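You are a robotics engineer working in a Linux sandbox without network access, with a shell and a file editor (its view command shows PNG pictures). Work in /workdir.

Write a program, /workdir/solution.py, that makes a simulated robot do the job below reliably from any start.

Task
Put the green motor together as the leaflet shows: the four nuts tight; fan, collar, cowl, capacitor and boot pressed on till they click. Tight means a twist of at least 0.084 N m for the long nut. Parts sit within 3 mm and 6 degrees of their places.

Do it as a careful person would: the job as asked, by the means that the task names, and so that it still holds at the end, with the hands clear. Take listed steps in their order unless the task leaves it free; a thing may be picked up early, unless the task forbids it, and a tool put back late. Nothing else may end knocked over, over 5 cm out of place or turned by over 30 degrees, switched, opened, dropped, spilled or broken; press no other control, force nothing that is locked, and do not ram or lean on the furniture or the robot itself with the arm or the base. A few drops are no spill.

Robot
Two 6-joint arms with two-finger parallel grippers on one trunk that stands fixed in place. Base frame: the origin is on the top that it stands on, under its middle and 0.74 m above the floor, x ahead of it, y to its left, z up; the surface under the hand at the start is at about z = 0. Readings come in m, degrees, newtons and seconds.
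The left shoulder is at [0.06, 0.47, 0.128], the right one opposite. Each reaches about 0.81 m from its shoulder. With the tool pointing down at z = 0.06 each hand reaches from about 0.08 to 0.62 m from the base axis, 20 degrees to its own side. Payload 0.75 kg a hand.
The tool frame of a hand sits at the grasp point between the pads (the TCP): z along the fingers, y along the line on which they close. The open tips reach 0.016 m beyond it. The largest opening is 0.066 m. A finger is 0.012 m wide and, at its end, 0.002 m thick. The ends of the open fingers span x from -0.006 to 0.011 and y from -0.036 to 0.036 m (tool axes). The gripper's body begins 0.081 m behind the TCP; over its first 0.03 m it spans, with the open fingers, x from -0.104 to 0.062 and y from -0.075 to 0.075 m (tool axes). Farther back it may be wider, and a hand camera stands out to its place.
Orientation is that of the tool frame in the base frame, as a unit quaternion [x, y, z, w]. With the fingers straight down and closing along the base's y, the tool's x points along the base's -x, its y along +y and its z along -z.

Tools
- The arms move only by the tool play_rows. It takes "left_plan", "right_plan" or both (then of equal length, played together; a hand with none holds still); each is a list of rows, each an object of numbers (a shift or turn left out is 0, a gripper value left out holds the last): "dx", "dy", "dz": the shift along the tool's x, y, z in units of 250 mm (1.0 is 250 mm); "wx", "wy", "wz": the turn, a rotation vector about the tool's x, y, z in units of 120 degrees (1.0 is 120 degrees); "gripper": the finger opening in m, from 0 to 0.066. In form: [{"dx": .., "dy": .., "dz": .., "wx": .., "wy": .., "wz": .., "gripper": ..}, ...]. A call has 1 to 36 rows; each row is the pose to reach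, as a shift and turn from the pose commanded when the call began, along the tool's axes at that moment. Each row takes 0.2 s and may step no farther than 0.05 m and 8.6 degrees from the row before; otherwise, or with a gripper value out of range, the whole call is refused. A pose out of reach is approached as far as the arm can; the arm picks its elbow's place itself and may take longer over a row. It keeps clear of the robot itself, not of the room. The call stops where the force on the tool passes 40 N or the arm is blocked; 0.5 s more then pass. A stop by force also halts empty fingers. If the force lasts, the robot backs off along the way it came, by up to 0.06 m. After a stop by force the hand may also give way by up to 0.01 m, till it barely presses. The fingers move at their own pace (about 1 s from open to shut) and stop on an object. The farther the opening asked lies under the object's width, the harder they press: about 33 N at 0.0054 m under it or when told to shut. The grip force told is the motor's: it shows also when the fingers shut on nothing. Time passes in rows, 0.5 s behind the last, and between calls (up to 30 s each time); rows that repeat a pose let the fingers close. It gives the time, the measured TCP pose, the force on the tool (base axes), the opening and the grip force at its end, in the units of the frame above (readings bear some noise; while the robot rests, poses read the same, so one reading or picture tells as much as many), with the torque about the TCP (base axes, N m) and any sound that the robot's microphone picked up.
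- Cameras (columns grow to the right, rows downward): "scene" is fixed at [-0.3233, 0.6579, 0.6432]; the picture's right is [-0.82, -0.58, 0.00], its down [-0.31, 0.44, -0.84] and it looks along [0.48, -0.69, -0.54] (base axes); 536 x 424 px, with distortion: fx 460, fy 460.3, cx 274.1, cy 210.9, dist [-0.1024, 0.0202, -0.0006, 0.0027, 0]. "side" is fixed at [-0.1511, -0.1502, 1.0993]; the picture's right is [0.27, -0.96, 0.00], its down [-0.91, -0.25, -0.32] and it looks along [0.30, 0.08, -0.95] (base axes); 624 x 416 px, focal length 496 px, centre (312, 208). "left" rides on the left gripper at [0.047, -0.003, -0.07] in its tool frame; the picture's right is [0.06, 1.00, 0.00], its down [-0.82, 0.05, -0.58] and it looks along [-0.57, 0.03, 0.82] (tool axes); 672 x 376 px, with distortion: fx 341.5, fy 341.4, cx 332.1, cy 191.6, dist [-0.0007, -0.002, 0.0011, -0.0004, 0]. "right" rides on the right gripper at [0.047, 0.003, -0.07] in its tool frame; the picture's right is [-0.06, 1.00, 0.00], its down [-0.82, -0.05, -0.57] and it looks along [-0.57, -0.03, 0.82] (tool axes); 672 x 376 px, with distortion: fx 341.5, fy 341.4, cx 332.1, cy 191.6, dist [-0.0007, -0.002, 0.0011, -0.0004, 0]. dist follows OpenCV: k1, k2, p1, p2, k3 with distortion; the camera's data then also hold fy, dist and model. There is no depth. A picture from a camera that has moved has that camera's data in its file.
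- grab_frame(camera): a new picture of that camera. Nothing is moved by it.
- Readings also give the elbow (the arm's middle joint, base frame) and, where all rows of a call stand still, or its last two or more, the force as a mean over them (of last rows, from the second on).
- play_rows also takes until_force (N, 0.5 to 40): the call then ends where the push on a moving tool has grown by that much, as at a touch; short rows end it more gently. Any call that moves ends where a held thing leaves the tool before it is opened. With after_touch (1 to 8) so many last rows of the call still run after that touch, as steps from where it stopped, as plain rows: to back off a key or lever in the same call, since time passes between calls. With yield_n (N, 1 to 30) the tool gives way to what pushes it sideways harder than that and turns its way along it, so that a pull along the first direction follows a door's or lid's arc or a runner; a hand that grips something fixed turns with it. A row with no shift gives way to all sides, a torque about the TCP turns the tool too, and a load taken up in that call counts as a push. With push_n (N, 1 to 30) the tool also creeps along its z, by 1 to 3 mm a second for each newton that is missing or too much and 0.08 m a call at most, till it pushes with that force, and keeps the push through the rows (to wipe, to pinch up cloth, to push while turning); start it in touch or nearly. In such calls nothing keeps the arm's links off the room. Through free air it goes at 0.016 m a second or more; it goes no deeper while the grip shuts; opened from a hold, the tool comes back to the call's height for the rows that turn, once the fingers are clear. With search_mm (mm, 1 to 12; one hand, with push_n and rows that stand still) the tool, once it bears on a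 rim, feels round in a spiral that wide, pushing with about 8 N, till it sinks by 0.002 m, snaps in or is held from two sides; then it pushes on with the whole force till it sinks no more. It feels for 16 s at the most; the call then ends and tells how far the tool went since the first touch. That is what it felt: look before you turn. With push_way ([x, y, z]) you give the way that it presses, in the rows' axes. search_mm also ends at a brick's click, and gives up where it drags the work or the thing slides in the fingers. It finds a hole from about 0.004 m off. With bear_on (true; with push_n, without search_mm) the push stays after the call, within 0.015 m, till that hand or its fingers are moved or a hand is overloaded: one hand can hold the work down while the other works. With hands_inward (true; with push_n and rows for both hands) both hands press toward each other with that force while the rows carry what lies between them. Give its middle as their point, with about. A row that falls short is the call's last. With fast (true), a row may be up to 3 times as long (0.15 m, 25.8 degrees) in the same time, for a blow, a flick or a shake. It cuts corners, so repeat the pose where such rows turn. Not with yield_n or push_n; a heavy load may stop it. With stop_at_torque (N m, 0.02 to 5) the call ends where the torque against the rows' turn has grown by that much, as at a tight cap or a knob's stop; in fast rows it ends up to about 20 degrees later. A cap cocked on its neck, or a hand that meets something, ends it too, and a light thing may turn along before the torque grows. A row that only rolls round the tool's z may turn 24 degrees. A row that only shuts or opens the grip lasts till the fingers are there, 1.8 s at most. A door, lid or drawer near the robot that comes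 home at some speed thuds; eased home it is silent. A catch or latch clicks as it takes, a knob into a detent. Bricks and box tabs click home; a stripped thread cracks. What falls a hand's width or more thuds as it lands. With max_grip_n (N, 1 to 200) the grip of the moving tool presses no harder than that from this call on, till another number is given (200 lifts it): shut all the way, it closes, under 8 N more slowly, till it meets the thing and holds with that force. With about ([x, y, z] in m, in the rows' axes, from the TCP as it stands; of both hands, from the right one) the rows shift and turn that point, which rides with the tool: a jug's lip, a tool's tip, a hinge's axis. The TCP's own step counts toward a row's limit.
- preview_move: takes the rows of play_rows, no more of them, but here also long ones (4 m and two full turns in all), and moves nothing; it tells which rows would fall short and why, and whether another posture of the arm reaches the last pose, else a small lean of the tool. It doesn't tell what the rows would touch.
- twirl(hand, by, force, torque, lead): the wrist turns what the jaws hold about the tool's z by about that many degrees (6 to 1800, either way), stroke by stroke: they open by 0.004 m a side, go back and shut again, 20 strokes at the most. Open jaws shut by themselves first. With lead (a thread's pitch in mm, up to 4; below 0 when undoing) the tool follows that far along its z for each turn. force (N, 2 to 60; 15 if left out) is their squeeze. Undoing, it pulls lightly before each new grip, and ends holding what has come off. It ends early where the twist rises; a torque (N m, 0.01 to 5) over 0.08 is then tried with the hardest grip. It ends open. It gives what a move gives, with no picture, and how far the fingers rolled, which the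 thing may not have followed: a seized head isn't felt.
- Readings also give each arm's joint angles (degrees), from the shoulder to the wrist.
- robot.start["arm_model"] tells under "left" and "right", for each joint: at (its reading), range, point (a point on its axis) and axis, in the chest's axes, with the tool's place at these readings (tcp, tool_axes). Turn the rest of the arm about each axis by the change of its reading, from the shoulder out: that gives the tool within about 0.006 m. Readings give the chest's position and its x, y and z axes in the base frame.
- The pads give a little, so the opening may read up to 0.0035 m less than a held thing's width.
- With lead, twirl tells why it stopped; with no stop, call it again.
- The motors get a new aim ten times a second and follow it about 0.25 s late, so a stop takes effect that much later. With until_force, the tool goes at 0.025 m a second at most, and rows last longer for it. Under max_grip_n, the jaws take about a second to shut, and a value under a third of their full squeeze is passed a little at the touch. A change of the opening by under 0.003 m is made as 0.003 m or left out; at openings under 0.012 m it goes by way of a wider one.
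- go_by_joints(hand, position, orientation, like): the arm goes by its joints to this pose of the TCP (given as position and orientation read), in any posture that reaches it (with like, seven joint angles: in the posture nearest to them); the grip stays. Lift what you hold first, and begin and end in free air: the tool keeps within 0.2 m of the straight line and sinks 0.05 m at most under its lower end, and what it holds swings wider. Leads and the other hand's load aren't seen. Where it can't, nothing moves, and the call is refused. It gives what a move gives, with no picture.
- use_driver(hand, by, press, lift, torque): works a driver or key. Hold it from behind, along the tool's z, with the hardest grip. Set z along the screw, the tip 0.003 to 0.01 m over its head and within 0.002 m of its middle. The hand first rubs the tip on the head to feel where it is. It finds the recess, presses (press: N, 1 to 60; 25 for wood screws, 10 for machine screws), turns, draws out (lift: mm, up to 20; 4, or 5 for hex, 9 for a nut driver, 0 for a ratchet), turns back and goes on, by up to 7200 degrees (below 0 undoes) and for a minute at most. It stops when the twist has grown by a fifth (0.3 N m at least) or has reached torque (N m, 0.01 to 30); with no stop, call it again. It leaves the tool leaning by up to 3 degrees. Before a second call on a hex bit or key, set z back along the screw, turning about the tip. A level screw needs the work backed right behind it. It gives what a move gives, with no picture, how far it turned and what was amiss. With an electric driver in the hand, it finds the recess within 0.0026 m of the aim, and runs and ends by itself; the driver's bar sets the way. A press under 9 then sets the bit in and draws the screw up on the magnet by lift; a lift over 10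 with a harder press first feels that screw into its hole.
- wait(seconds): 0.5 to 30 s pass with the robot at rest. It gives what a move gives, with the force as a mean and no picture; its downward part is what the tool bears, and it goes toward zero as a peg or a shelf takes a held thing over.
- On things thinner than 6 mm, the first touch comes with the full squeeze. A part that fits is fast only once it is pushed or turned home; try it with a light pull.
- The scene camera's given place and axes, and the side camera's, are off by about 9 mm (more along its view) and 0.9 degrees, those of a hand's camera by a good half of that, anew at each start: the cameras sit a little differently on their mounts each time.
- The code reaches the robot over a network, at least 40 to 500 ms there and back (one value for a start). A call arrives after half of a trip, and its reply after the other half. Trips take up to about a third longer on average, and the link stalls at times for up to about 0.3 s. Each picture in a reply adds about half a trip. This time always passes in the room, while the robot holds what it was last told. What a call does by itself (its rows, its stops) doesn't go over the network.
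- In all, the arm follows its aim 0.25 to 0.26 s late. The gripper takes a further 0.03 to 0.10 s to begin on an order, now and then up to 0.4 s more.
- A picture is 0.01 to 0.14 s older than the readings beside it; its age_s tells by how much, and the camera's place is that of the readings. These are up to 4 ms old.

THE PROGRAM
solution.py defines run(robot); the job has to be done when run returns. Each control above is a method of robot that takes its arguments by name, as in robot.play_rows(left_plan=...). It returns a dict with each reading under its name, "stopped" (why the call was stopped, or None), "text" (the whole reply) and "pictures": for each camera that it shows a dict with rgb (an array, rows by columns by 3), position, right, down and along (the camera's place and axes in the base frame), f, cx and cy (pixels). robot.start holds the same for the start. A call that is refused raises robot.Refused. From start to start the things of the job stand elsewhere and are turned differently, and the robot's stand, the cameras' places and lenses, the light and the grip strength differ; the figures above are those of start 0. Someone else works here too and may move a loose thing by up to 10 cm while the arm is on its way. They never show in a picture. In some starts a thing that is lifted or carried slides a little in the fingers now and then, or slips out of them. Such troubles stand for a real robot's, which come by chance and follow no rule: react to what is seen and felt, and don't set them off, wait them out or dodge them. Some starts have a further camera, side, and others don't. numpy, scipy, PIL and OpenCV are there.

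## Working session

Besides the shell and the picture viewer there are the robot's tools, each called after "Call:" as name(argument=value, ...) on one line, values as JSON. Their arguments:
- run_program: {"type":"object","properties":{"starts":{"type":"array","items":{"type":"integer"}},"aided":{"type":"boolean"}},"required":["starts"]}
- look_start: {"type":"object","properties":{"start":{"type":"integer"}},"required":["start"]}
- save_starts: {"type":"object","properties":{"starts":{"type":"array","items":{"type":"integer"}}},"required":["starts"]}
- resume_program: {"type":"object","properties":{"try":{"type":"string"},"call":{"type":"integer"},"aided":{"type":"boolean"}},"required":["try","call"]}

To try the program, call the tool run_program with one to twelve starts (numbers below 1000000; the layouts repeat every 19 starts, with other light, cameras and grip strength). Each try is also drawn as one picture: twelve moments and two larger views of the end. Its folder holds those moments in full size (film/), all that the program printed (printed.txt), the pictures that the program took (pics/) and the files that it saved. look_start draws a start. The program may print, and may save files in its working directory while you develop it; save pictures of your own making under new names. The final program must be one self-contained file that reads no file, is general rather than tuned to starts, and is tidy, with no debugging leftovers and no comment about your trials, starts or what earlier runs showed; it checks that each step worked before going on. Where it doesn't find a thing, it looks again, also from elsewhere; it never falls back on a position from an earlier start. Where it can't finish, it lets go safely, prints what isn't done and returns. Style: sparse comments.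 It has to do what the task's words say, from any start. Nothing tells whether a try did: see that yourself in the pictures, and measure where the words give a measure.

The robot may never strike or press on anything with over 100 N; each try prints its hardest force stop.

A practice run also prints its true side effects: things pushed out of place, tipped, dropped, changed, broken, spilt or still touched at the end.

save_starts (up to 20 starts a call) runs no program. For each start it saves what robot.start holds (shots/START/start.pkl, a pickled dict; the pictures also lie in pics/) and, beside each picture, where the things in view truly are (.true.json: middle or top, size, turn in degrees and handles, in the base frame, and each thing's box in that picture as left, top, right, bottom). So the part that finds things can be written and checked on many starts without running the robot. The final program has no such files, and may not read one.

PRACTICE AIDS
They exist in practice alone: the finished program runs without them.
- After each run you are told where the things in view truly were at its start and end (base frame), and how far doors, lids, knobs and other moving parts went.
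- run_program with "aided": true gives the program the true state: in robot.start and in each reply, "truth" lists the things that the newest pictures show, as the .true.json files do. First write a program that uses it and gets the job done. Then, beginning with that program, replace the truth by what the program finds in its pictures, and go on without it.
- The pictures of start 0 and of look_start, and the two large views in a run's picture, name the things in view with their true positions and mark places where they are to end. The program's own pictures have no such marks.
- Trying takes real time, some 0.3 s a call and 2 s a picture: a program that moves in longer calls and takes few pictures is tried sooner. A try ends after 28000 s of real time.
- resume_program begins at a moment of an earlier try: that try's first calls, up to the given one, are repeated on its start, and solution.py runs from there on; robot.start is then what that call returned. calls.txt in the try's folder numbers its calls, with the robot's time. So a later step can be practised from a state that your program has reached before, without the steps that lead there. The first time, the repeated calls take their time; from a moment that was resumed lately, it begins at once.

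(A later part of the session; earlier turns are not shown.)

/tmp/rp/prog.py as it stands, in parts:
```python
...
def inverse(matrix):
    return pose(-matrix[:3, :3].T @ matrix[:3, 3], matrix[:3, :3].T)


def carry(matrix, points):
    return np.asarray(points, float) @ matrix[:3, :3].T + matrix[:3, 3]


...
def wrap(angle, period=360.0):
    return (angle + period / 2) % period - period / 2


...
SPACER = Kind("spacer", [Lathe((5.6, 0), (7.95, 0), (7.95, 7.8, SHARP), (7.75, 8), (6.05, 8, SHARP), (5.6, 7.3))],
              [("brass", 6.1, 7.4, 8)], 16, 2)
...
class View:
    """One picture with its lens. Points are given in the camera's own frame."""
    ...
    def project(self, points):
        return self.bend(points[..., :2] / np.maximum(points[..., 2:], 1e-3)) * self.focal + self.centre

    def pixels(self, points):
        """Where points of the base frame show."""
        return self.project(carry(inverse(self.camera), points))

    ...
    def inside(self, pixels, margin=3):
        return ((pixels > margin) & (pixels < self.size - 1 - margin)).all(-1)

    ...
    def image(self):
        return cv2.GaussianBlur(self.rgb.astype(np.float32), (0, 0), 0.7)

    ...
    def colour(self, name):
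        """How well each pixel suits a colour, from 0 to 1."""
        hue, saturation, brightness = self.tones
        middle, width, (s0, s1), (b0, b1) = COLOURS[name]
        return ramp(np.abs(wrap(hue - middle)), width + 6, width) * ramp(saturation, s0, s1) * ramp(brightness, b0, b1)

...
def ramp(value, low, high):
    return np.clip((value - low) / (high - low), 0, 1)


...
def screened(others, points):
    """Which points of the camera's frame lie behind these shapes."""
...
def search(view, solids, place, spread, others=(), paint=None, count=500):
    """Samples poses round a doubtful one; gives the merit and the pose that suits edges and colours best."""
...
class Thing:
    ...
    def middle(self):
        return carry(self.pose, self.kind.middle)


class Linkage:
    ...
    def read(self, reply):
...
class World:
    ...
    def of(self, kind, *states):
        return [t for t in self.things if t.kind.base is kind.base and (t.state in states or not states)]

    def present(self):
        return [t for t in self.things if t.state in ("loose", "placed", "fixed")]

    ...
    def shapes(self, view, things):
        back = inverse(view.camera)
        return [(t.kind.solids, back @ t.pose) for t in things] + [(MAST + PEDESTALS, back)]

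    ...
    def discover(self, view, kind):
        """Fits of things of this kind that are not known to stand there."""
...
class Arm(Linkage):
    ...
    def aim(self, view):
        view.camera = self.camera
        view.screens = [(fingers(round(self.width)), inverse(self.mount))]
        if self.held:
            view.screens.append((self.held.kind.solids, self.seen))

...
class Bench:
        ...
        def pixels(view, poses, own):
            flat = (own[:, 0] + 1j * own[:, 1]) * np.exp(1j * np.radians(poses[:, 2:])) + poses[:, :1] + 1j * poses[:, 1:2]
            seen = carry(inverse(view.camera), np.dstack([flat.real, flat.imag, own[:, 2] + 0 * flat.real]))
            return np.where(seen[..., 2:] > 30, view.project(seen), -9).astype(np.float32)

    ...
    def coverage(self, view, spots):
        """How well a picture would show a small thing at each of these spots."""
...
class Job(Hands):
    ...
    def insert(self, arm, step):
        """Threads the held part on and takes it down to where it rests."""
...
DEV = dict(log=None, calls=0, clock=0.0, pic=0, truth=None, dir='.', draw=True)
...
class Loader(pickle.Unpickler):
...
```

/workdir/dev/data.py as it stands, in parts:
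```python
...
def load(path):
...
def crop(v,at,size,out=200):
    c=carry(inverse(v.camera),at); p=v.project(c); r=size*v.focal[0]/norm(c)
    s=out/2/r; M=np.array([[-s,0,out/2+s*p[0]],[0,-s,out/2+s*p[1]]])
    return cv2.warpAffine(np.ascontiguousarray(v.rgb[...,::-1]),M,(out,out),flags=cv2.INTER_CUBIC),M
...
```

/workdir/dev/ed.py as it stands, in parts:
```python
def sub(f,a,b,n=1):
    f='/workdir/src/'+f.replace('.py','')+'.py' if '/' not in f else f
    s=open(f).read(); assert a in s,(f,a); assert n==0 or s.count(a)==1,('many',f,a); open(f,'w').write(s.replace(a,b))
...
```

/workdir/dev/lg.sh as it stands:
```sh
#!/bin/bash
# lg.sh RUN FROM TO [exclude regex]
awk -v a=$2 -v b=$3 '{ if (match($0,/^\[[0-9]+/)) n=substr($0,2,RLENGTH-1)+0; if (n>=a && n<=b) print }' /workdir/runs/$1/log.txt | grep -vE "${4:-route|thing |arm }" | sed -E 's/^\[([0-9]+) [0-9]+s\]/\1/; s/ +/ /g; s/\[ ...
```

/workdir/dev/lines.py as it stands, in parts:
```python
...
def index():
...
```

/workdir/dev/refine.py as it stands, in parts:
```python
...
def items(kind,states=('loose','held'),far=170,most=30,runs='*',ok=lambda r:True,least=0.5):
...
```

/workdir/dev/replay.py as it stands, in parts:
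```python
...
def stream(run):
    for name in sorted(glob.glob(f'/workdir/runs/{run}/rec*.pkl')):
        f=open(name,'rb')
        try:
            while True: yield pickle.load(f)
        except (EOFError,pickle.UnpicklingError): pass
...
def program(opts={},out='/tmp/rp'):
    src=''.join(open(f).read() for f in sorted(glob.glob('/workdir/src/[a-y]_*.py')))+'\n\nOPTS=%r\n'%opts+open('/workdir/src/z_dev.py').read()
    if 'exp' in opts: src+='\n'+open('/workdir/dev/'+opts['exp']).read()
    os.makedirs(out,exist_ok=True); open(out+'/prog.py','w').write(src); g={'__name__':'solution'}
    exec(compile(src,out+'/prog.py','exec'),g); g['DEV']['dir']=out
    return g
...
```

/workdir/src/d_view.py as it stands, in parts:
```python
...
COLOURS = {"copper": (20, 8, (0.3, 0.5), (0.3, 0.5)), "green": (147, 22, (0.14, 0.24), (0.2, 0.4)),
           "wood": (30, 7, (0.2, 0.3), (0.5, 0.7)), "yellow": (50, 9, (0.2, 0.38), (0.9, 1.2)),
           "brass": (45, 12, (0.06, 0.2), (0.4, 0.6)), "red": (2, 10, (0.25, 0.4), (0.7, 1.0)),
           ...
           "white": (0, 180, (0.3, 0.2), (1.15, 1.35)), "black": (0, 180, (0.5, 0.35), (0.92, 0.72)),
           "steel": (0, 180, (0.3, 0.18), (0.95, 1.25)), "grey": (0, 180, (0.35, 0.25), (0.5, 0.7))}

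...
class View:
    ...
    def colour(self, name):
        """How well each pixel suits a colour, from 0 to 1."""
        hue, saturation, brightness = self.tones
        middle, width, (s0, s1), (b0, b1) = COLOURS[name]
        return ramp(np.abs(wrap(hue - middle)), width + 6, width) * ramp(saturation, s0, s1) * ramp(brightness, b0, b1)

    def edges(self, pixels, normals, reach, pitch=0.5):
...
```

```bash
cd /workdir; for f in runs/022_* runs/024_* runs/030_*; do echo "$(basename $f): $(awk '/===== dust seal/{on=1} /===== spacer/{on=0} on' $f/log.txt | grep -E "plan dust|closed dust|truth black|gate 179|wiggled|seat|near" | head -8 | sed -E 's/^\[[0-9]+ [0-9]+s\]//; s/ +/ /g; s/truth black dust seal//; s/plan dust seal (left|right) [0-9.]+ \[[^]]*\] (tilt [0-9]+)\.?[0-9]* .*/\2/; s/closed dust seal/cl/; s/ z / /; s/yaw -?[0-9.]+ //; s/gate 179.0 //; s/\[0\.([0-9]+), 0\.([0-9]+)\]/\1-\2/; s/\[ /[/g; s/ \]/]/g; s/(near|seat) ([0-9.]+) .*/\1 \2/; s/^(.*cl [0-9.]+ [0-9.]+) .*/\1/' | tr '\n' '|' | cut -c1-210)"; done
```

```text
022_start26:  tilt 0| cl 19.4 1.2|  [189, -72, 188] 184-193 tilt 1 | foot 173.03 off [0.11 0.38 -0.34] [-0.7 -1.5 1.1]|  [190, -71, 181] 176-186 tilt 7 | near 133.37| seat 129.28|  [190, -70, 134] 13-138 tilt 0 |
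022_start27:  tilt 0| cl 19.4 1.5|  [139, -21, 188] 184-192 tilt 1 | foot 173.85 off [0.14 0.74 -0.68] [-0.2 -2.3 1.]|  [140, -20, 180] 175-185 tilt 3 | near 137.23| seat 129.15|  [140, -20, 134] 13-138 tilt 0 |
022_start28:  tilt 40| cl 19.2 0.8|  [139, -21, 187] 183-191 tilt 1 | foot 176.28 off [0.95 1.02 -0.64] [0.3 -2.1 1.9]|  [141, -20, 181] 176-186 tilt 4 | near 136.16| seat 129.03|  [140, -20, 134] 13-138 tilt 0 |
022_start29:  tilt 9| cl 19.3 1.3|  [189, -72, 188] 184-192 tilt 0 | foot 173.41 off [0.07 1.32 -0.15] [-1. -0.5 1.4]|  [190, -70, 180] 174-185 tilt 7 | near 134.3| seat 127.69|  [190, -70, 134] 13-138 tilt 0 |
022_start30:  tilt 9| cl 19.2 1.8|  [140, -21, 190] 186-195 tilt 1 | foot 174.2 off [0.33 1.89 -0.2] [-0.5 -0.9 0.9]|  [140, -19, 181] 176-186 tilt 6 | near 135.2| seat 125.91|  [140, -19, 179] 171-187 tilt 20 |
022_start31:  tilt 9| cl 19.3 0.8|  [139, -20, 189] 185-193 tilt 1 | foot 175.08 off [-0.67 1.07 -0.17] [-0.4 -2.3 0.9]|  [139, -19, 182] 177-186 tilt 2 | near 134.43| seat 127.31|  [140, -19, 178] 171-185 tilt 13 |
022_start32:  tilt 0| cl 19.3 1.7|  [140, -22, 189] 185-193 tilt 2 | foot 175.11 off [0.2 0.55 -0.27] [0. -0.9 1.8]|  [140, -20, 181] 177-185 tilt 1 | near 130.78| seat 127.0|  [140, -20, 134] 13-138 tilt 0 |
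022_start33:  tilt 29| cl 19.2 1.2|  [140, -22, 190] 186-194 tilt 1 | foot 173.51 off [-0.02 1.21 -0.55] [-0.2 -1.9 -0.1]|  [140, -20, 179] 173-184 tilt 7 | near 134.44| seat 128.13|  [140, -20, 134] 13-138 tilt 0 |
022_start34:  tilt 0| cl 19.3 1.7|  [189, -73, 191] 187-196 tilt 2 | foot 173.5 off [-0.09 0.61 -0.81] [-0.4 -2.1 1.]|  [189, -72, 181] 174-187 tilt 16 | near 136.62| seat 128.3|  [190, -71, 178] 172-185 tilt 13 |
022_start35:  tilt 0| cl 19.2 1.1|  [139, -20, 188] 184-192 tilt 1 | foot 174.89 off [0.37 0.24 -0.53] [-0.7 -1.2 1.]|  [140, -20, 180] 175-184 tilt 3 | near 134.77| seat 128.68|  [140, -20, 134] 13-138 tilt 0 |
022_start36:  tilt 0| cl 19.2 0.9|  [139, -21, 188] 184-192 tilt 1 | foot 175.94 off [0.44 0.66 -0.87] [-0.5 -1.9 2.3]|  [139, -20, 181] 176-186 tilt 3 | near 136.49| seat 128.25|  [140, -20, 134] 13-138 tilt 0 |
022_start37:  tilt 0| cl 19.2 0.4|  [140, -21, 190] 186-195 tilt 0 | foot 173.3 off [0.44 1.53 -0.95] [0.3 -0.9 1.2]|  [140, -19, 179] 174-184 tilt 5 |  [140, -20, 134] 13-138 tilt 0 |
024_start44: 
024_start45:  tilt 0| cl 19.2 1.1|  [189, -71, 189] 185-193 tilt 1 | foot 174.46 off [-0.1 0.98 -0.65] [-0.5 -2.5 1.2]|  [190, -70, 181] 176-186 tilt 6 | near 136.95| seat 129.15|  [190, -70, 134] 13-138 tilt 0 |
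024_start46:  tilt 0| cl 19.4 0.8|  [140, -21, 189] 184-193 tilt 1 | foot 173.84 off [0.1 -0.58 -0.35] [0.5 -1. 0.]|  [140, -20, 179] 171-187 tilt 18 | near 134.5| seat 127.8|  [140, -20, 178] 171-186 tilt 15 |
024_start47:  tilt 40| cl 19.2 0.0| tilt 40| tilt 10| cl 19.2 1.5|  [139, -20, 188] 184-192 tilt 1 | foot 173.32 off [-0.45 1.46 -0.34] [0.2 -1.4 1.3]|  [139, -18, 181] 175-187 tilt 8 |
024_start48:  tilt 9| cl 19.2 0.7|  [189, -73, 189] 185-193 tilt 1 | foot 173.47 off [0.31 1.09 -0.4] [-1.2 -2.1 -0.4]|  [190, -70, 179] 175-184 tilt 2 | near 135.46| seat 128.06|  [190, -70, 134] 13-138 tilt 0 |
024_start49:  tilt 9| cl 19.2 0.9|  [140, -21, 188] 184-192 tilt 1 | foot 174.32 off [-0.03 1.39 -0.52] [0.3 0.5 1.2]|  [140, -19, 180] 175-186 tilt 6 | near 135.72| seat 127.72|  [140, -19, 178] 171-185 tilt 15 |
024_start50:  tilt 29| cl 19.2 0.1|
024_start51:  tilt 0| cl 19.4 0.6|  [139, -21, 187] 183-191 tilt 1 | foot 171.87 off [0.1 0.09 -0.1] [-1.1 -1.6 -0.7]|  [140, -20, 178] 172-184 tilt 12 | near 133.77| seat 127.02|  [140, -20, 134] 13-138 tilt 0 |
024_start52:  tilt 29| cl 19.5 1.3|  [139, -22, 188] 184-193 tilt 1 | foot 174.51 off [-0.03 1.08 -0.1] [0.9 -2. 1.6]|  [140, -20, 179] 174-185 tilt 5 | near 134.73| seat 127.52|  [140, -20, 134] 13-138 tilt 0 |
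024_start53:  tilt 0| cl 19.2 0.9|  [189, -73, 188] 184-192 tilt 1 | foot 174.01 off [0.03 -0.08 -0.44] [-0.8 -2.1 1.1]|  [190, -71, 180] 174-186 tilt 11 |  [190, -71, 179] 172-186 tilt 16 |  [190, -70, 134] 13-138 tilt 0 |
024_start54:  tilt 9| cl 19.2 0.0|  [140, -21, 188] 184-192 tilt 1 | foot 175.12 off [0.07 0.44 -0.5] [0.1 -2.6 1.9]|  [140, -20, 181] 176-186 tilt 5 | near 133.93| seat 128.55|  [140, -20, 134] 13-138 tilt 0 |
024_start55:  tilt 0| cl 19.4 0.5|  [140, -22, 188] 183-192 tilt 2 | foot 171.54 off [0.2 0.23 -0.93] [-0.5 -4. -0.3]|  [140, -20, 177] 171-184 tilt 9 | near 135.65| seat 128.87|  [140, -20, 134] 13-138 tilt 0 |
030_start56:  tilt 0| cl 19.5 0.8|  [139, -21, 189] 185-193 tilt 1 | foot 174.83 off [0.25 1.15 -0.49] [-0.2 -2. 0.7]|  [140, -19, 180] 176-185 tilt 2 | near 134.83| seat 129.18|  [140, -20, 134] 13-138 tilt 0 |
030_start57:  tilt 9| cl 19.2 1.7|  [140, -21, 190] 186-194 tilt 1 | foot 174.94 off [0.4 0.66 -0.3] [-0.3 0.2 0.1]|  [140, -20, 180] 176-185 tilt 2 | near 132.23| seat 129.11|  [140, -20, 134] 13-138 tilt 0 |
030_start58:  tilt 0| cl 19.5 1.0|  [139, -20, 189] 185-193 tilt 1 | foot 173.05 off [-0.11 0.23 -1.02] [-0.4 -3.2 0.2]|  [140, -19, 181] 177-186 tilt 2 | near 135.09| seat 131.59|  [140, -20, 134] 13-138 tilt 0 |
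030_start59:  tilt 0| cl 19.5 0.7|  [190, -23, 186] 181-19 tilt 1 | foot 174.98 off [0.58 0.78 -0.28] [0.4 -1.6 3.4]|  [190, -19, 180] 175-185 tilt 4 | near 135.41| seat 128.72|  [190, -20, 178] 171-184 tilt 10 |
030_start60:  tilt 0| cl 19.4 0.9|  [189, -21, 189] 185-193 tilt 0 | foot 175.66 off [0.42 1.52 -0.72] [0.3 0.6 2.3]|  [190, -19, 181] 175-186 tilt 7 | near 135.21| seat 127.45|  [190, -19, 178] 171-186 tilt 18 |
030_start61:  tilt 0| cl 19.4 0.8|  [139, -21, 189] 185-193 tilt 1 | foot 175.82 off [-0.49 1.32 -0.64] [0.5 -1.5 1.3]|  [139, -19, 182] 177-186 tilt 4 | near 134.64| seat 127.32|  [140, -20, 178] 171-184 tilt 13 |
030_start62:  tilt 27| cl 19.6 0.7|  [140, -19, 189] 185-193 tilt 1 | foot 173.5 off [0.22 0.39 -0.39] [0. -3.2 0.6]|  [140, -18, 182] 177-186 tilt 1 | near 135.86| seat 127.21|
030_start63:  tilt 0| cl 19.2 0.7|  [189, -21, 189] 185-194 tilt 1 | foot 173.38 off [0.24 0.44 -0.4] [-1.3 -0.9 -0.3]|  [190, -20, 179] 173-185 tilt 7 | near 138.13| seat 128.35|  [190, -20, 134] 13-138 tilt 0 |
030_start64:  tilt 0| cl 19.5 0.7|  [189, -72, 188] 184-192 tilt 1 | foot 172.21 off [0.2 0.33 -0.43] [-0.6 -3. -0.8]|  [190, -71, 179] 172-185 tilt 14 | near 138.72| seat 137.02|  [190, -70, 134] 13-138 tilt 0 |
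030_start66:  tilt 39| cl 19.4 0.8|  [141, -20, 189] 185-193 tilt 0 | foot 174.94 off [-0.13 0.92 -0.82] [-0.3 -1.9 0.8]|  [140, -19, 179] 174-183 tilt 2 | near 138.64| seat 133.48|  [140, -20, 134] 13-138 tilt 0 |
030_start69:  tilt 9| cl 19.5 0.6|  [139, -20, 190] 186-194 tilt 1 | foot 172.37 off [1.08 1.43 -0.44] [0.2 -4.7 1.2]|  [140, -19, 181] 175-186 tilt 6 | near 135.71| seat 127.71|  [141, -19, 179] 171-187 tilt 18 |
030_start72:  tilt 0| cl 19.2 1.8|  [189, -72, 189] 185-193 tilt 0 | foot 173.75 off [0.85 -0.4 -0.38] [-1.6 -3. 2.]|  [190, -71, 181] 175-186 tilt 7 | near 135.3| seat 129.49|  [190, -70, 134] 13-138 tilt 0 |
```

```bash
cd /workdir; bash dev/lg.sh 030_start69 705 740 "thing |arm |leeway|route" 170 | head -50; ls runs/030_start69/o | awk '$1>="690" && $1<"741"' | tr '\n' ' '; cat > dev/crop.py <<'E'
import sys,cv2,numpy as np,os
# crop.py out cols x0 y0 x1 y1 files
out,cols=sys.argv[1],int(sys.argv[2]); x0,y0,x1,y1=map(int,sys.argv[3:7]); ims=[]
for f in sys.argv[7:]:
    im=cv2.imread(f)[y0:y1,x0:x1].copy(); cv2.putText(im,f.split('start')[-1].replace('/o/',':')[:-4],(4,14),0,0.5,(0,255,255),1); ims.append(im)
while len(ims)%cols: ims.append(0*ims[0])
cv2.imwrite(out,np.vstack([np.hstack(ims[i:i+cols]) for i in range(0,len(ims),cols)]))
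E
python dev/crop.py v/a.png 4 530 230 880 580 $(ls runs/030_start69/o/*.jpg | awk -F/ '$4>="691" && $4<"732"')
```

```text
705 view 705 right shield 0.69/0.7/1.0 | block 0.94/1.0/1.0 | t seal 0.40/0.9/0.9 X0 | nut 0.87/0.9/1.0 | nut 0.92/0.9/1.0 | nut 0.78/0.9/1.0 | nut 0.76/0.9/1.0
705 along dust seal 0.73 175.02 None 178.8
705 checked dust seal None None [0.23 0.06 47.52 -0. 0. 157.87]
705 truth black dust seal [141, -19, 179] z [0.171, 0.187] yaw 84.0 tilt 18 
705 ===== press dust seal cpu 144 real 3021
707 view 707 right shield 0.75/0.5/1.0 | t seal 0.55/1.0/1.0 X0 | nut 0.72/0.9/1.0 | nut 0.75/0.9/1.0 | nut 0.82/0.9/1.0
709 view 709 right shield 0.75/0.5/1.0 | t seal 0.48/1.0/0.9 X0 | nut 0.74/0.9/1.0 | nut 0.73/0.9/1.0 | nut 0.80/0.9/1.0
710 settle 0 [0.82 -2.75 -2.18 0.37 -0.08 -0.16]
711 settle 1 [1.23 -0.73 1.27 0.38 -0.08 -0.16]
712 settle 2 [-0.23 -0.28 -0.21 0.38 0.32 -0.14]
713 view 713 right shield 0.76/0.4/1.0 | t seal 0.40/0.9/1.0 X0 | nut 0.82/0.9/1.0 | nut 0.73/0.9/1.0 | nut 0.86/0.9/1.0
713 settle 0 [-0.33 -0.36 -0.23 0.36 0.34 -0.15]
715 reply play_rows {'stopped': 'stopped in row 20 (right hand): the force on the tool passed its limit at 43 N (the readings are from after the stop); the commanded pose
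715 stopped right stopped in row 20 (right hand): the force on the tool passed its limit at 43 N (the readings are from after the stop); the commanded pose is now the mea
716 TROUBLE the right hand was stopped on its way 
719 view 719 right shield 0.76/0.5/1.0 | t seal 0.64/0.9/1.0 | nut 0.81/0.9/1.0 | nut 0.76/0.9/1.0 | nut 0.84/0.9/1.0
720 ===== dust seal cpu 147 real 3101
722 view 722 right shield 0.66/0.7/1.0 | block 0.94/0.9/1.0 | t seal 0.63/0.9/0.9 | nut 0.89/0.9/1.0 | nut 0.94/0.9/1.0 | nut 0.79/0.9/1.0 | nut 0.78/0.9/1.0
722 along dust seal 0.8 174.8 0.63 174.92
722 checked dust seal 0.63 0.9 [0.25 0.07 47.29 -0. -0. 157.27]
722 truth black dust seal [140, -20, 178] z [0.171, 0.185] yaw 84.0 tilt 12 
722 ===== press dust seal cpu 149 real 3111
724 view 724 right shield 0.74/0.5/0.9 | t seal 0.70/0.9/1.0 | nut 0.85/0.9/1.0 | nut 0.78/0.9/1.0 | nut 0.82/0.9/1.0
726 view 726 right shield 0.75/0.5/1.0 | t seal 0.62/0.9/1.0 | nut 0.76/0.9/1.0 | nut 0.77/0.9/1.0 | nut 0.81/0.9/1.0
727 settle 0 [-0.28 -1.89 -1.21 0.66 -0.02 -0.21]
728 settle 1 [-0.16 -0.67 -0.3 0.76 -0.04 -0.5]
729 settle 2 [-0.06 -0.16 -0.29 0.88 -0.06 -0.3]
730 view 730 right shield 0.74/0.4/1.0 | t seal 0.53/0.9/1.0 X0 | nut 0.80/0.9/1.0 | nut 0.77/0.9/1.0 | nut 0.85/0.9/1.0
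730 settle 0 [-0.24 -0.15 -0.37 0.88 -0.05 -0.28]
733 touch 129.73 13.5 [-0.69 0.99 -51.06] [0.1 -2.1 4.5]
734 push 14 129.81 [-0.7 1.02 -50.98] [0.2 -0.1 16.4]
740 view 740 right shield 0.73/0.5/1.0 | block 0.90/0.3/1.0 | t seal 0.68/0.6/1.0 | nut 0.80/0.9/1.0 | nut 0.71/0.9/1.0 | nut 0.84/0.9/1.0
740 along dust seal 0.7 130.78 0.68 130.14
740 checked dust seal 0.68 1.0 [0. 0. 0.64 -0. -0. 157.27]
740 truth black dust seal [140, -20, 134] z [0.13, 0.138] yaw 94.0 tilt 0 
740 ===== spacer cpu 153 real 3188
693.jpg 699.jpg 702.jpg 705.jpg 707.jpg 709.jpg 713.jpg 719.jpg 722.jpg 724.jpg 726.jpg 730.jpg 740.jpg 
```

View /workdir/v/a.png

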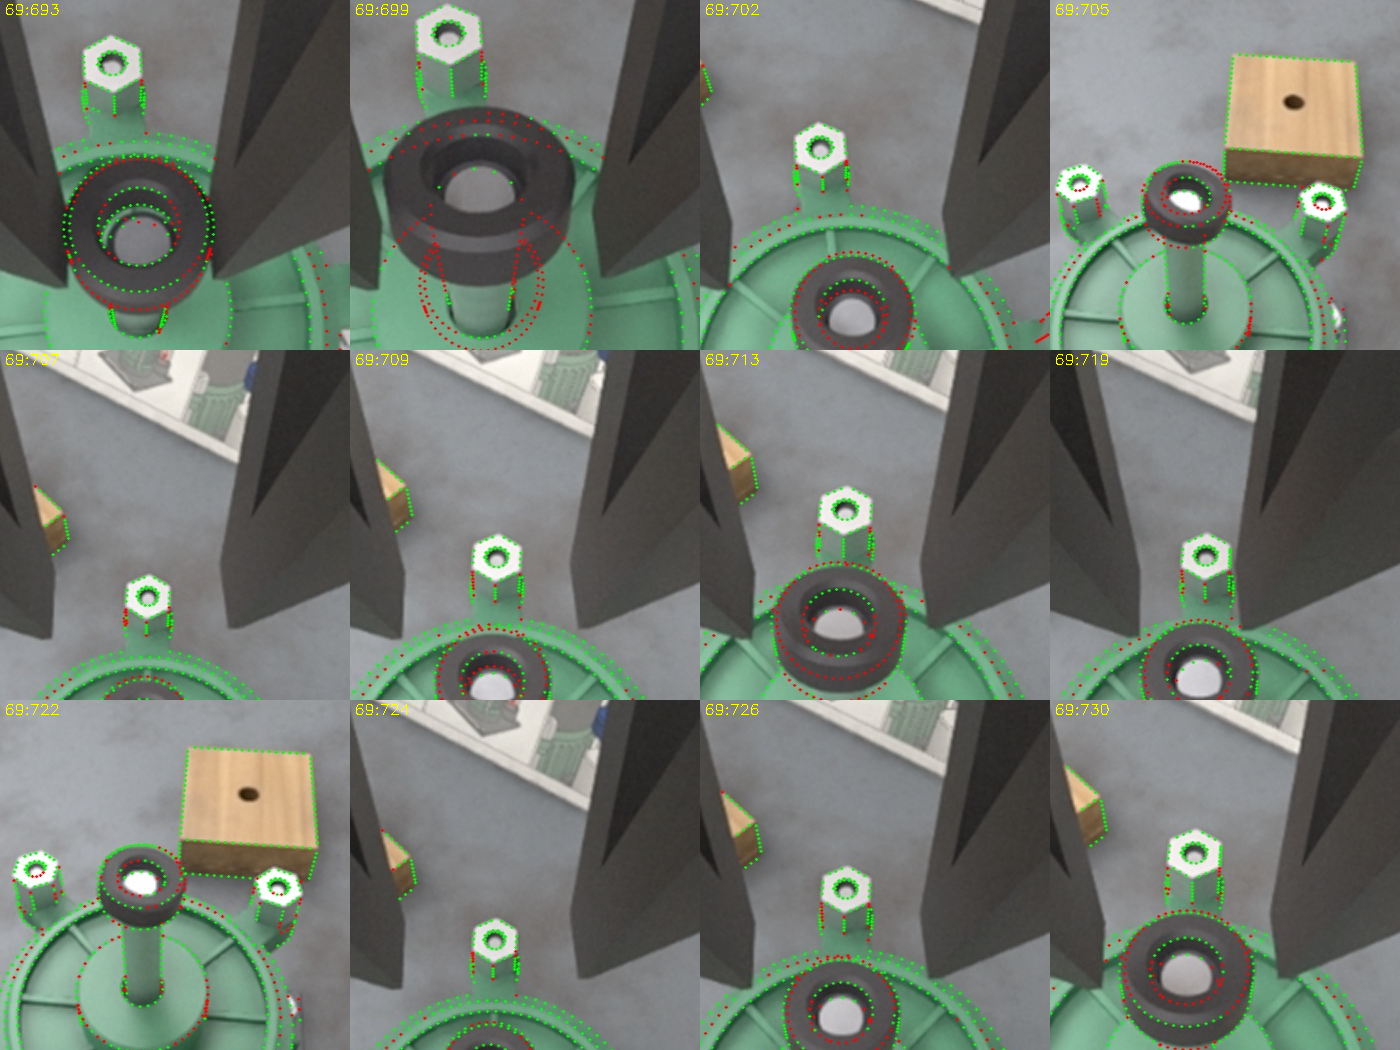

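```bash
cd /workdir; export OMP_NUM_THREADS=1; cat > dev/slips.py <<'E'
import sys,re,glob,numpy as np
sys.path.insert(0,'/workdir/dev'); import replay
np.set_printoptions(precision=0,suppress=True)
for f in sorted(glob.glob('runs/022_*/log.txt')+glob.glob('runs/024_*/log.txt')+glob.glob('runs/030_*/log.txt')):
    t=open(f).read(); hits=[(int(a),b) for a,b in re.findall(r'\[(\d+) \d+s\] TROUBLE the (.*) has slipped',t)]
    if not hits: continue
    run=f.split('/')[1]; last={}
    for i,r in enumerate(replay.stream(run)):
        if i==0 or isinstance(r[2],tuple): continue
        for n,name in hits:
            if i==n:
                side='left' if 'left_plan' in r[1] else 'right'
                found=re.search(r'\[\d+ \d+s\] found %s (\w+) (\[.*?\])'%name,t[t.index('[%d '%n):])
                print(run,n,name,'from',last[side],'at',1000*np.array(r[2][side+'_position']),'rows',len(r[1][side+'_plan']),str(r[2]['stopped'])[11:18],found and found.groups())
        for s in ('left','right'):
            if s+'_position' in r[2]: last[s]=1000*np.array(r[2][s+'_position'])
        if i>hits[-1][0]: break
E
timeout 500 python dev/slips.py
```

```text
022_start29 832 spacer from [ -15. -227.   55.] at [ -15. -227.  103.] rows 20 row 4 ( None
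022_start29 1065 cowl from [ 308. -394.   74.] at [ 307. -393.  102.] rows 6 row 6 ( None
022_start31 705 cowl from [ 306. -269.  108.] at [ 240. -324.  162.] rows 24 row 5 ( None
022_start31 723 cowl from [ 344. -317.  109.] at [ 344. -318.  176.] rows 29 row 4 ( None
022_start33 469 nut from [ 31. 238.  55.] at [ 70.  99. 288.] rows 29 row 16  ('lying', '[ 32.75 276.72   0.  ]')
022_start34 1503 cowl from [ 346. -322.  109.] at [ 344. -308.  300.] rows 27 row 11  None
022_start37 520 dust seal from [145. -19. 197.] at [144. -20. 186.] rows 8 row 3 ( None
024_start46 87 slinger from [91. 64. 60.] at [118.  81. 220.] rows 25 row 20  ('Inverted', '[90.19 66.5   0.  ]')
024_start46 799 cowl from [ 193. -351.   71.] at [ 194. -350.  107.] rows 6 row 6 ( None
024_start52 183 end shield from [198. 262.  31.] at [197. 261.  66.] rows 6 row 6 ( None
024_start53 1059 nut from [ 84. 110.  57.] at [178.  64.  84.] rows 17 row 6 ( ('Lying', '[116.96  86.33   0.  ]')
024_start53 1644 dust seal from [182. -56. 194.] at [183. -54. 166.] rows 9 row 7 ( None
030_start60 247 nut from [  8. 170.  58.] at [ 59. 150. 142.] rows 26 row 13  ('Kind', '[ 43.76 163.96   0.  ]')
030_start62 417 nut from [-67. 139.  51.] at [-19. 268. 107.] rows 36 row 8 ( ('Kind', '[-44.03 215.56   0.  ]')
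030_start63 445 nut from [106. 194.  57.] at [124. 135. 104.] rows 23 row 9 ( ('Kind', '[ 87.55 223.24   0.  ]')
030_start72 465 nut from [129.  75.  56.] at [129.  76.  32.] rows 5 row 5 ( ('Lying', '[96.31 78.45  0.  ]')
```

```bash
cd /workdir; cp -r src /tmp/src_030; export OMP_NUM_THREADS=1 OPENBLAS_NUM_THREADS=1; cat > dev/sp2.py <<'E'
import sys,pickle,re,numpy as np,cv2,collections
sys.path.insert(0,'/workdir/dev'); import replay
g=replay.program(); globals().update({k:v for k,v in g.items() if not k.startswith('__')})
res=collections.defaultdict(list)
for run,i,pic,place in pickle.load(open('/tmp/sp2.pkl','rb')):
    if 'start66' in run: continue
    v=View(pic); v.screens=[]
    spots=SPACER.spots[0][1]; px=np.rint(v.project(carry(place,spots))).astype(int)
    if not v.inside(px).all(): continue
    ix=tuple(px.T[::-1]); p=v.colour('brass')[ix].mean(); res[run].append(round(float(p),1))
    if p<0.55 and len(sys.argv)>1: print(run,i,'%.2f'%p,'rgb',np.percentile(v.image[ix],[20,80],axis=0).round().ravel(),*[np.percentile(t[ix],[20,50,80]).round(2) for t in v.tones])
for k,x in res.items(): print(k,x)
E
python dev/sp2.py v
```

```text
030_start57 628 0.34 rgb [209. 188. 145. 247. 241. 199.] [53.71 65.67 75.39] [0.12 0.15 0.2 ] [1.14 1.32 1.39]
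030_start57 630 0.20 rgb [211. 201. 163. 248. 242. 200.] [59.35 73.88 82.56] [0.1  0.13 0.17] [1.35 1.54 1.6 ]
030_start57 640 0.37 rgb [209. 189. 123. 251. 244. 171.] [52.15 63.66 68.14] [0.24 0.27 0.36] [1.1  1.31 1.36]
030_start57 656 0.42 rgb [214. 196. 134. 250. 241. 183.] [54.41 62.03 68.82] [0.18 0.26 0.31] [1.5  1.74 1.79]
030_start57 658 0.42 rgb [229. 209. 141. 253. 249. 194.] [53.46 65.27 77.57] [0.16 0.25 0.31] [1.62 1.81 1.88]
030_start57 660 0.48 rgb [152. 115.  58. 255. 251. 172.] [40.73 61.69 73.05] [0.24 0.31 0.56] [1.2  1.84 2.15]
030_start58 463 0.51 rgb [198. 186. 139. 224. 216. 173.] [52.64 58.69 66.76] [0.11 0.16 0.21] [1.36 1.45 1.55]
030_start62 45 0.50 rgb [201. 189. 141. 223. 210. 153.] [56.1  59.01 62.21] [0.16 0.18 0.21] [1.44 1.52 1.58]
030_start62 49 0.42 rgb [212. 202. 149. 239. 227. 166.] [56.25 61.09 64.73] [0.16 0.18 0.22] [1.46 1.59 1.64]
030_start62 144 0.34 rgb [138. 136.  98. 208. 197. 147.] [ 52.77  65.69 107.43] [0.07 0.14 0.21] [1.07 1.18 1.54]
030_start62 147 0.54 rgb [189. 181. 137. 220. 206. 154.] [55.82 58.49 63.16] [0.14 0.18 0.2 ] [1.4  1.53 1.61]
030_start62 166 0.43 rgb [183. 178. 125. 227. 214. 154.] [54.13 61.49 69.36] [0.16 0.2  0.28] [1.52 1.71 1.84]
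030_start62 189 0.40 rgb [196. 186. 138. 222. 210. 161.] [55.09 60.02 64.58] [0.13 0.14 0.19] [1.57 1.69 1.75]
030_start62 191 0.35 rgb [205. 192. 143. 228. 212. 162.] [54.5  61.12 66.95] [0.11 0.14 0.18] [1.77 1.87 1.97]
030_start62 199 0.50 rgb [215. 203. 147. 234. 221. 166.] [51.46 56.22 62.37] [0.12 0.14 0.18] [1.6  1.66 1.73]
030_start62 280 0.20 rgb [152. 149. 128. 231. 219. 173.] [ 46.83  59.94 112.11] [0.04 0.07 0.12] [1.33 1.6  1.93]
030_start62 283 0.25 rgb [145. 144. 115. 225. 213. 167.] [40.54 51.33 92.14] [0.04 0.08 0.13] [1.56 1.95 2.25]
030_start62 290 0.19 rgb [153. 146. 121. 243. 232. 179.] [39.83 53.27 73.6 ] [0.03 0.07 0.11] [1.66 2.08 2.47]
030_start62 352 0.43 rgb [214. 201. 140. 243. 228. 160.] [55.17 60.61 65.47] [0.15 0.18 0.23] [1.87 2.02 2.16]
030_start62 358 0.38 rgb [215. 200. 134. 244. 229. 158.] [56.52 61.73 65.34] [0.16 0.2  0.25] [2.   2.18 2.25]
030_start62 360 0.37 rgb [211. 197. 130. 237. 221. 150.] [56.56 62.07 67.16] [0.18 0.2  0.25] [2.14 2.33 2.43]
030_start62 512 0.51 rgb [180. 164. 120. 236. 224. 182.] [46.42 52.83 63.71] [0.08 0.13 0.25] [1.09 1.25 1.44]
030_start62 526 0.21 rgb [225. 218. 167. 246. 238. 194.] [54.45 66.88 76.72] [0.07 0.09 0.13] [1.4  1.5  1.55]
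030_start62 539 0.51 rgb [142. 128.  90. 218. 207. 163.] [46.25 52.41 62.22] [0.1  0.14 0.25] [0.87 1.22 1.34]
030_start62 582 0.54 rgb [169. 150. 108. 228. 217. 172.] [50.36 55.78 63.77] [0.11 0.16 0.2 ] [0.98 1.19 1.34]
030_start62 587 0.47 rgb [177. 170. 126. 215. 204. 146.] [56.23 60.01 64.12] [0.17 0.2  0.23] [1.35 1.54 1.62]
030_start62 599 0.29 rgb [143. 142. 106. 199. 189. 145.] [ 53.7   64.9  109.48] [0.06 0.11 0.18] [1.22 1.36 1.63]
030_start62 626 0.48 rgb [222. 209. 155. 242. 230. 178.] [54.09 59.18 64.14] [0.12 0.16 0.2 ] [1.38 1.45 1.51]
030_start62 633 0.50 rgb [161. 143.  98. 234. 224. 177.] [49.21 56.95 70.01] [0.1  0.15 0.22] [0.91 1.18 1.35]
030_start62 640 0.48 rgb [173. 163. 121. 212. 200. 146.] [56.66 59.31 63.94] [0.16 0.19 0.22] [1.32 1.49 1.6 ]
030_start72 413 0.22 rgb [ 62.  51.  40. 233. 227. 191.] [39.26 59.29 98.78] [0.09 0.17 0.29] [0.34 1.   1.39]
030_start72 604 0.15 rgb [232. 215. 140. 251. 245. 171.] [63.31 69.3  76.21] [0.23 0.25 0.29] [1.24 1.35 1.42]
030_start69 757 0.49 rgb [211. 202. 166. 238. 232. 199.] [52.43 56.79 64.05] [0.11 0.15 0.17] [1.37 1.46 1.54]
030_start69 759 0.30 rgb [231. 222. 161. 248. 244. 194.] [56.88 64.07 67.43] [0.18 0.22 0.26] [1.44 1.51 1.55]
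030_start69 774 0.29 rgb [228. 218. 160. 252. 250. 218.] [54.81 66.15 73.54] [0.11 0.18 0.26] [1.55 1.71 1.77]
030_start69 776 0.32 rgb [216. 204. 148. 255. 254. 226.] [54.51 66.89 82.06] [0.08 0.21 0.28] [1.48 1.72 1.78]
030_start69 779 0.42 rgb [199. 186. 129. 254. 253. 211.] [52.45 63.77 72.18] [0.15 0.27 0.33] [1.75 2.24 2.32]
024_start46 641 0.46 rgb [205. 188. 120. 246. 239. 167.] [54.11 61.25 65.32] [0.23 0.26 0.32] [1.16 1.33 1.39]
024_start52 593 0.32 rgb [218. 205. 145. 248. 242. 179.] [56.56 63.06 66.12] [0.23 0.25 0.31] [1.3  1.47 1.52]
024_start53 1668 0.52 rgb [219. 204. 132. 248. 235. 154.] [56.22 59.72 63.71] [0.24 0.27 0.31] [1.28 1.38 1.46]
030_start57 [0.3, 0.2, 0.4, 0.9, 0.4, 0.4, 0.5]
030_start58 [0.5, 0.6, 1.0, 1.0, 1.0]
030_start62 [0.5, 0.6, 0.4, 0.6, 0.9, 0.3, 0.5, 0.7, 0.6, 0.4, 0.4, 0.3, 0.6, 0.6, 0.7, 0.5, 0.6, 0.2, 0.3, 0.7, 0.2, 0.4, 0.4, 0.4, 0.9, 1.0, 1.0, 1.0, 1.0, 1.0, 0.5, 0.7, 0.2, 0.5, 0.6, 0.8, 0.9, 0.7, 0.5, 0.5, 0.3, 0.6, 0.6, 1.0, 0.5, 0.5, 0.5]
030_start72 [0.2, 0.2]
030_start69 [0.6, 1.0, 1.0, 1.0, 1.0, 1.0, 1.0, 0.8, 1.0, 1.0, 1.0, 1.0, 1.0, 0.5, 0.3, 1.0, 0.3, 0.3, 0.4]
024_start46 [1.0, 1.0, 1.0, 1.0, 0.5, 0.6, 1.0, 0.9, 1.0]
024_start52 [0.3, 1.0, 1.0, 1.0]
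024_start53 [0.5, 1.0, 1.0]
030_start56 [0.9, 0.9, 0.9, 1.0, 1.0, 1.0, 1.0, 1.0]
```

```bash
cd /workdir; export OMP_NUM_THREADS=1 OPENBLAS_NUM_THREADS=1; cat dev/ed.py; python - <<'E'
import sys; sys.path.insert(0,'dev'); from ed import *
sub('d_view','''"yellow": (50, 9, (0.2, 0.38), (0.9, 1.2)),''','''"yellow": (56, 15, (0.2, 0.38), (0.9, 1.2)),''')
sub('d_view','''"grey": (0, 180, (0.35, 0.25), (0.5, 0.7))}''','''"grey": (0, 180, (0.35, 0.25), (0.5, 0.7)),
           "gleam": (68, 25, (0.02, 0.07), (0.95, 1.15))}''')
sub('d_view','''        """How well each pixel suits a colour, from 0 to 1."""''','''        """How well each pixel suits a colour, from 0 to 1. A pale gleam right beside brass is brass too."""''')
sub('d_view','''        return ramp(np.abs(wrap(hue - middle)), width + 6, width) * ramp(saturation, s0, s1) * ramp(brightness, b0, b1)
''','''        suits = ramp(np.abs(wrap(hue - middle)), width + 6, width) * ramp(saturation, s0, s1) * ramp(brightness, b0, b1)
        return np.maximum(suits, self.colour("gleam") * cv2.dilate(suits, np.ones((7, 7)))) if name == "brass" else suits
''')
E
python dev/sp2.py v | cut -c1-260
```

```text
def sub(f,a,b,n=1):
    f='/workdir/src/'+f.replace('.py','')+'.py' if '/' not in f else f
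    s=open(f).read(); assert a in s,(f,a); assert n==0 or s.count(a)==1,('many',f,a); open(f,'w').write(s.replace(a,b))
def between(f,a,b,new):
    f='/workdir/src/'+f.replace('.py','')+'.py' if '/' not in f else f
    s=open(f).read(); i=s.index(a); j=len(s) if b is None else s.index(b,i+1); open(f,'w').write(s[:i]+new+s[j:])
030_start62 283 0.52 rgb [145. 144. 115. 225. 213. 167.] [40.54 51.33 92.14] [0.04 0.08 0.13] [1.56 1.95 2.25]
030_start62 290 0.50 rgb [153. 146. 121. 243. 232. 179.] [39.83 53.27 73.6 ] [0.03 0.07 0.11] [1.66 2.08 2.47]
030_start72 413 0.45 rgb [ 62.  51.  40. 233. 227. 191.] [39.26 59.29 98.78] [0.09 0.17 0.29] [0.34 1.   1.39]
030_start57 [0.9, 1.0, 1.0, 1.0, 1.0, 1.0, 1.0]
030_start58 [1.0, 1.0, 1.0, 1.0, 1.0]
030_start62 [1.0, 1.0, 1.0, 1.0, 1.0, 0.7, 1.0, 1.0, 1.0, 1.0, 1.0, 1.0, 1.0, 1.0, 1.0, 1.0, 1.0, 0.6, 0.5, 0.8, 0.5, 1.0, 1.0, 1.0, 1.0, 1.0, 1.0, 1.0, 1.0, 1.0, 1.0, 0.9, 0.9, 0.9, 1.0, 1.0, 1.0, 1.0, 0.9, 1.0, 0.7, 0.9, 1.0, 1.0, 1.0, 0.9, 1.0]
030_start72 [0.4, 1.0]
030_start69 [1.0, 1.0, 1.0, 1.0, 1.0, 1.0, 1.0, 1.0, 1.0, 1.0, 1.0, 1.0, 1.0, 1.0, 1.0, 1.0, 1.0, 0.9, 1.0]
024_start46 [1.0, 1.0, 1.0, 1.0, 1.0, 1.0, 1.0, 1.0, 1.0]
024_start52 [1.0, 1.0, 1.0, 1.0]
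024_start53 [1.0, 1.0, 1.0]
030_start56 [1.0, 1.0, 1.0, 1.0, 1.0, 1.0, 1.0, 1.0]
```

```bash
cd /workdir; export OMP_NUM_THREADS=1 OPENBLAS_NUM_THREADS=1; cat > dev/sp3.py <<'E'
import sys,pickle,re,numpy as np,cv2,collections
sys.path.insert(0,'/workdir/dev'); import replay
g=replay.program(); globals().update({k:v for k,v in g.items() if not k.startswith('__')})
run='030_start72'
DEV['robot']=None
b=Loader(open('runs/%s/state_spacer_602.pkl'%run,'rb')).load(); w=b.world
sp=w.of(SPACER)[0]; spot=sp.middle.copy(); sp.state='lost'; sp.missed=True
for i,r in enumerate(replay.stream(run)):
    if i==0 or isinstance(r[2],tuple): continue
    n,kw,d=r
    if n in('play_rows','go_by_joints'): last=d
    if n=='grab_frame' and kw['camera']=='right' and (i<40 or i>602):
        a=b.right; a.read(last); v=View(d['pictures']['right']); v.arm=a; v.q=a.q; a.aim(v); v.clutter=w.shapes(v,w.present())
        px=v.pixels(spot)
        if not v.inside(px) : continue
        hid=screened(v.screens,carry(inverse(v.camera),spot[None]))[0]
        print(i,px,'hidden' if hid else '', 'cover %.2f'%b.coverage(v,spot[None])[0],[(carry(v.camera,f.place[:3,3]).round(),round(f.score,2),round(float(f.paint),2)) for f in w.discover(v,SPACER)])
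E
python dev/sp3.py
```

```text
Traceback (most recent call last):
  File "/workdir/dev/sp3.py", line 6, in <module>
    b=Loader(open('runs/%s/state_spacer_602.pkl'%run,'rb')).load(); w=b.world
AttributeError: Can't get attribute 'Refused' on <module '__main__' from '/workdir/dev/sp3.py'>
```

```bash
cd /workdir; export OMP_NUM_THREADS=1 OPENBLAS_NUM_THREADS=1; sed -i "s/^DEV\['robot'\]=None/DEV['robot']=None\nclass Refused(Exception): pass/" dev/sp3.py; python dev/sp3.py
```

```text
30 [375.9  159.96]  cover 0.95 [(array([  -9., -271.,   -0.]), 0.9, 0.81)]
36 [306.08  90.47]  cover 1.00 [(array([  -8., -273.,   -0.]), 0.82, 1.0)]
604 [334.22 184.28]  cover 1.00 [(array([  -9., -271.,   -0.]), 0.82, 0.94)]
608 [373.74  81.53]  cover 1.00 [(array([  -9., -272.,   -0.]), 0.8, 1.0)]
612 [373.33 157.57]  cover 0.95 [(array([  -9., -271.,   -0.]), 0.92, 0.98)]
643 [435.   138.09]  cover 0.00 [(array([  -9., -271.,   -0.]), 0.92, 0.71)]
647 [419.68  76.99]  cover 1.00 [(array([  -9., -272.,   -0.]), 0.87, 0.96)]
671 [507.95 192.13] hidden cover 0.00 []
```

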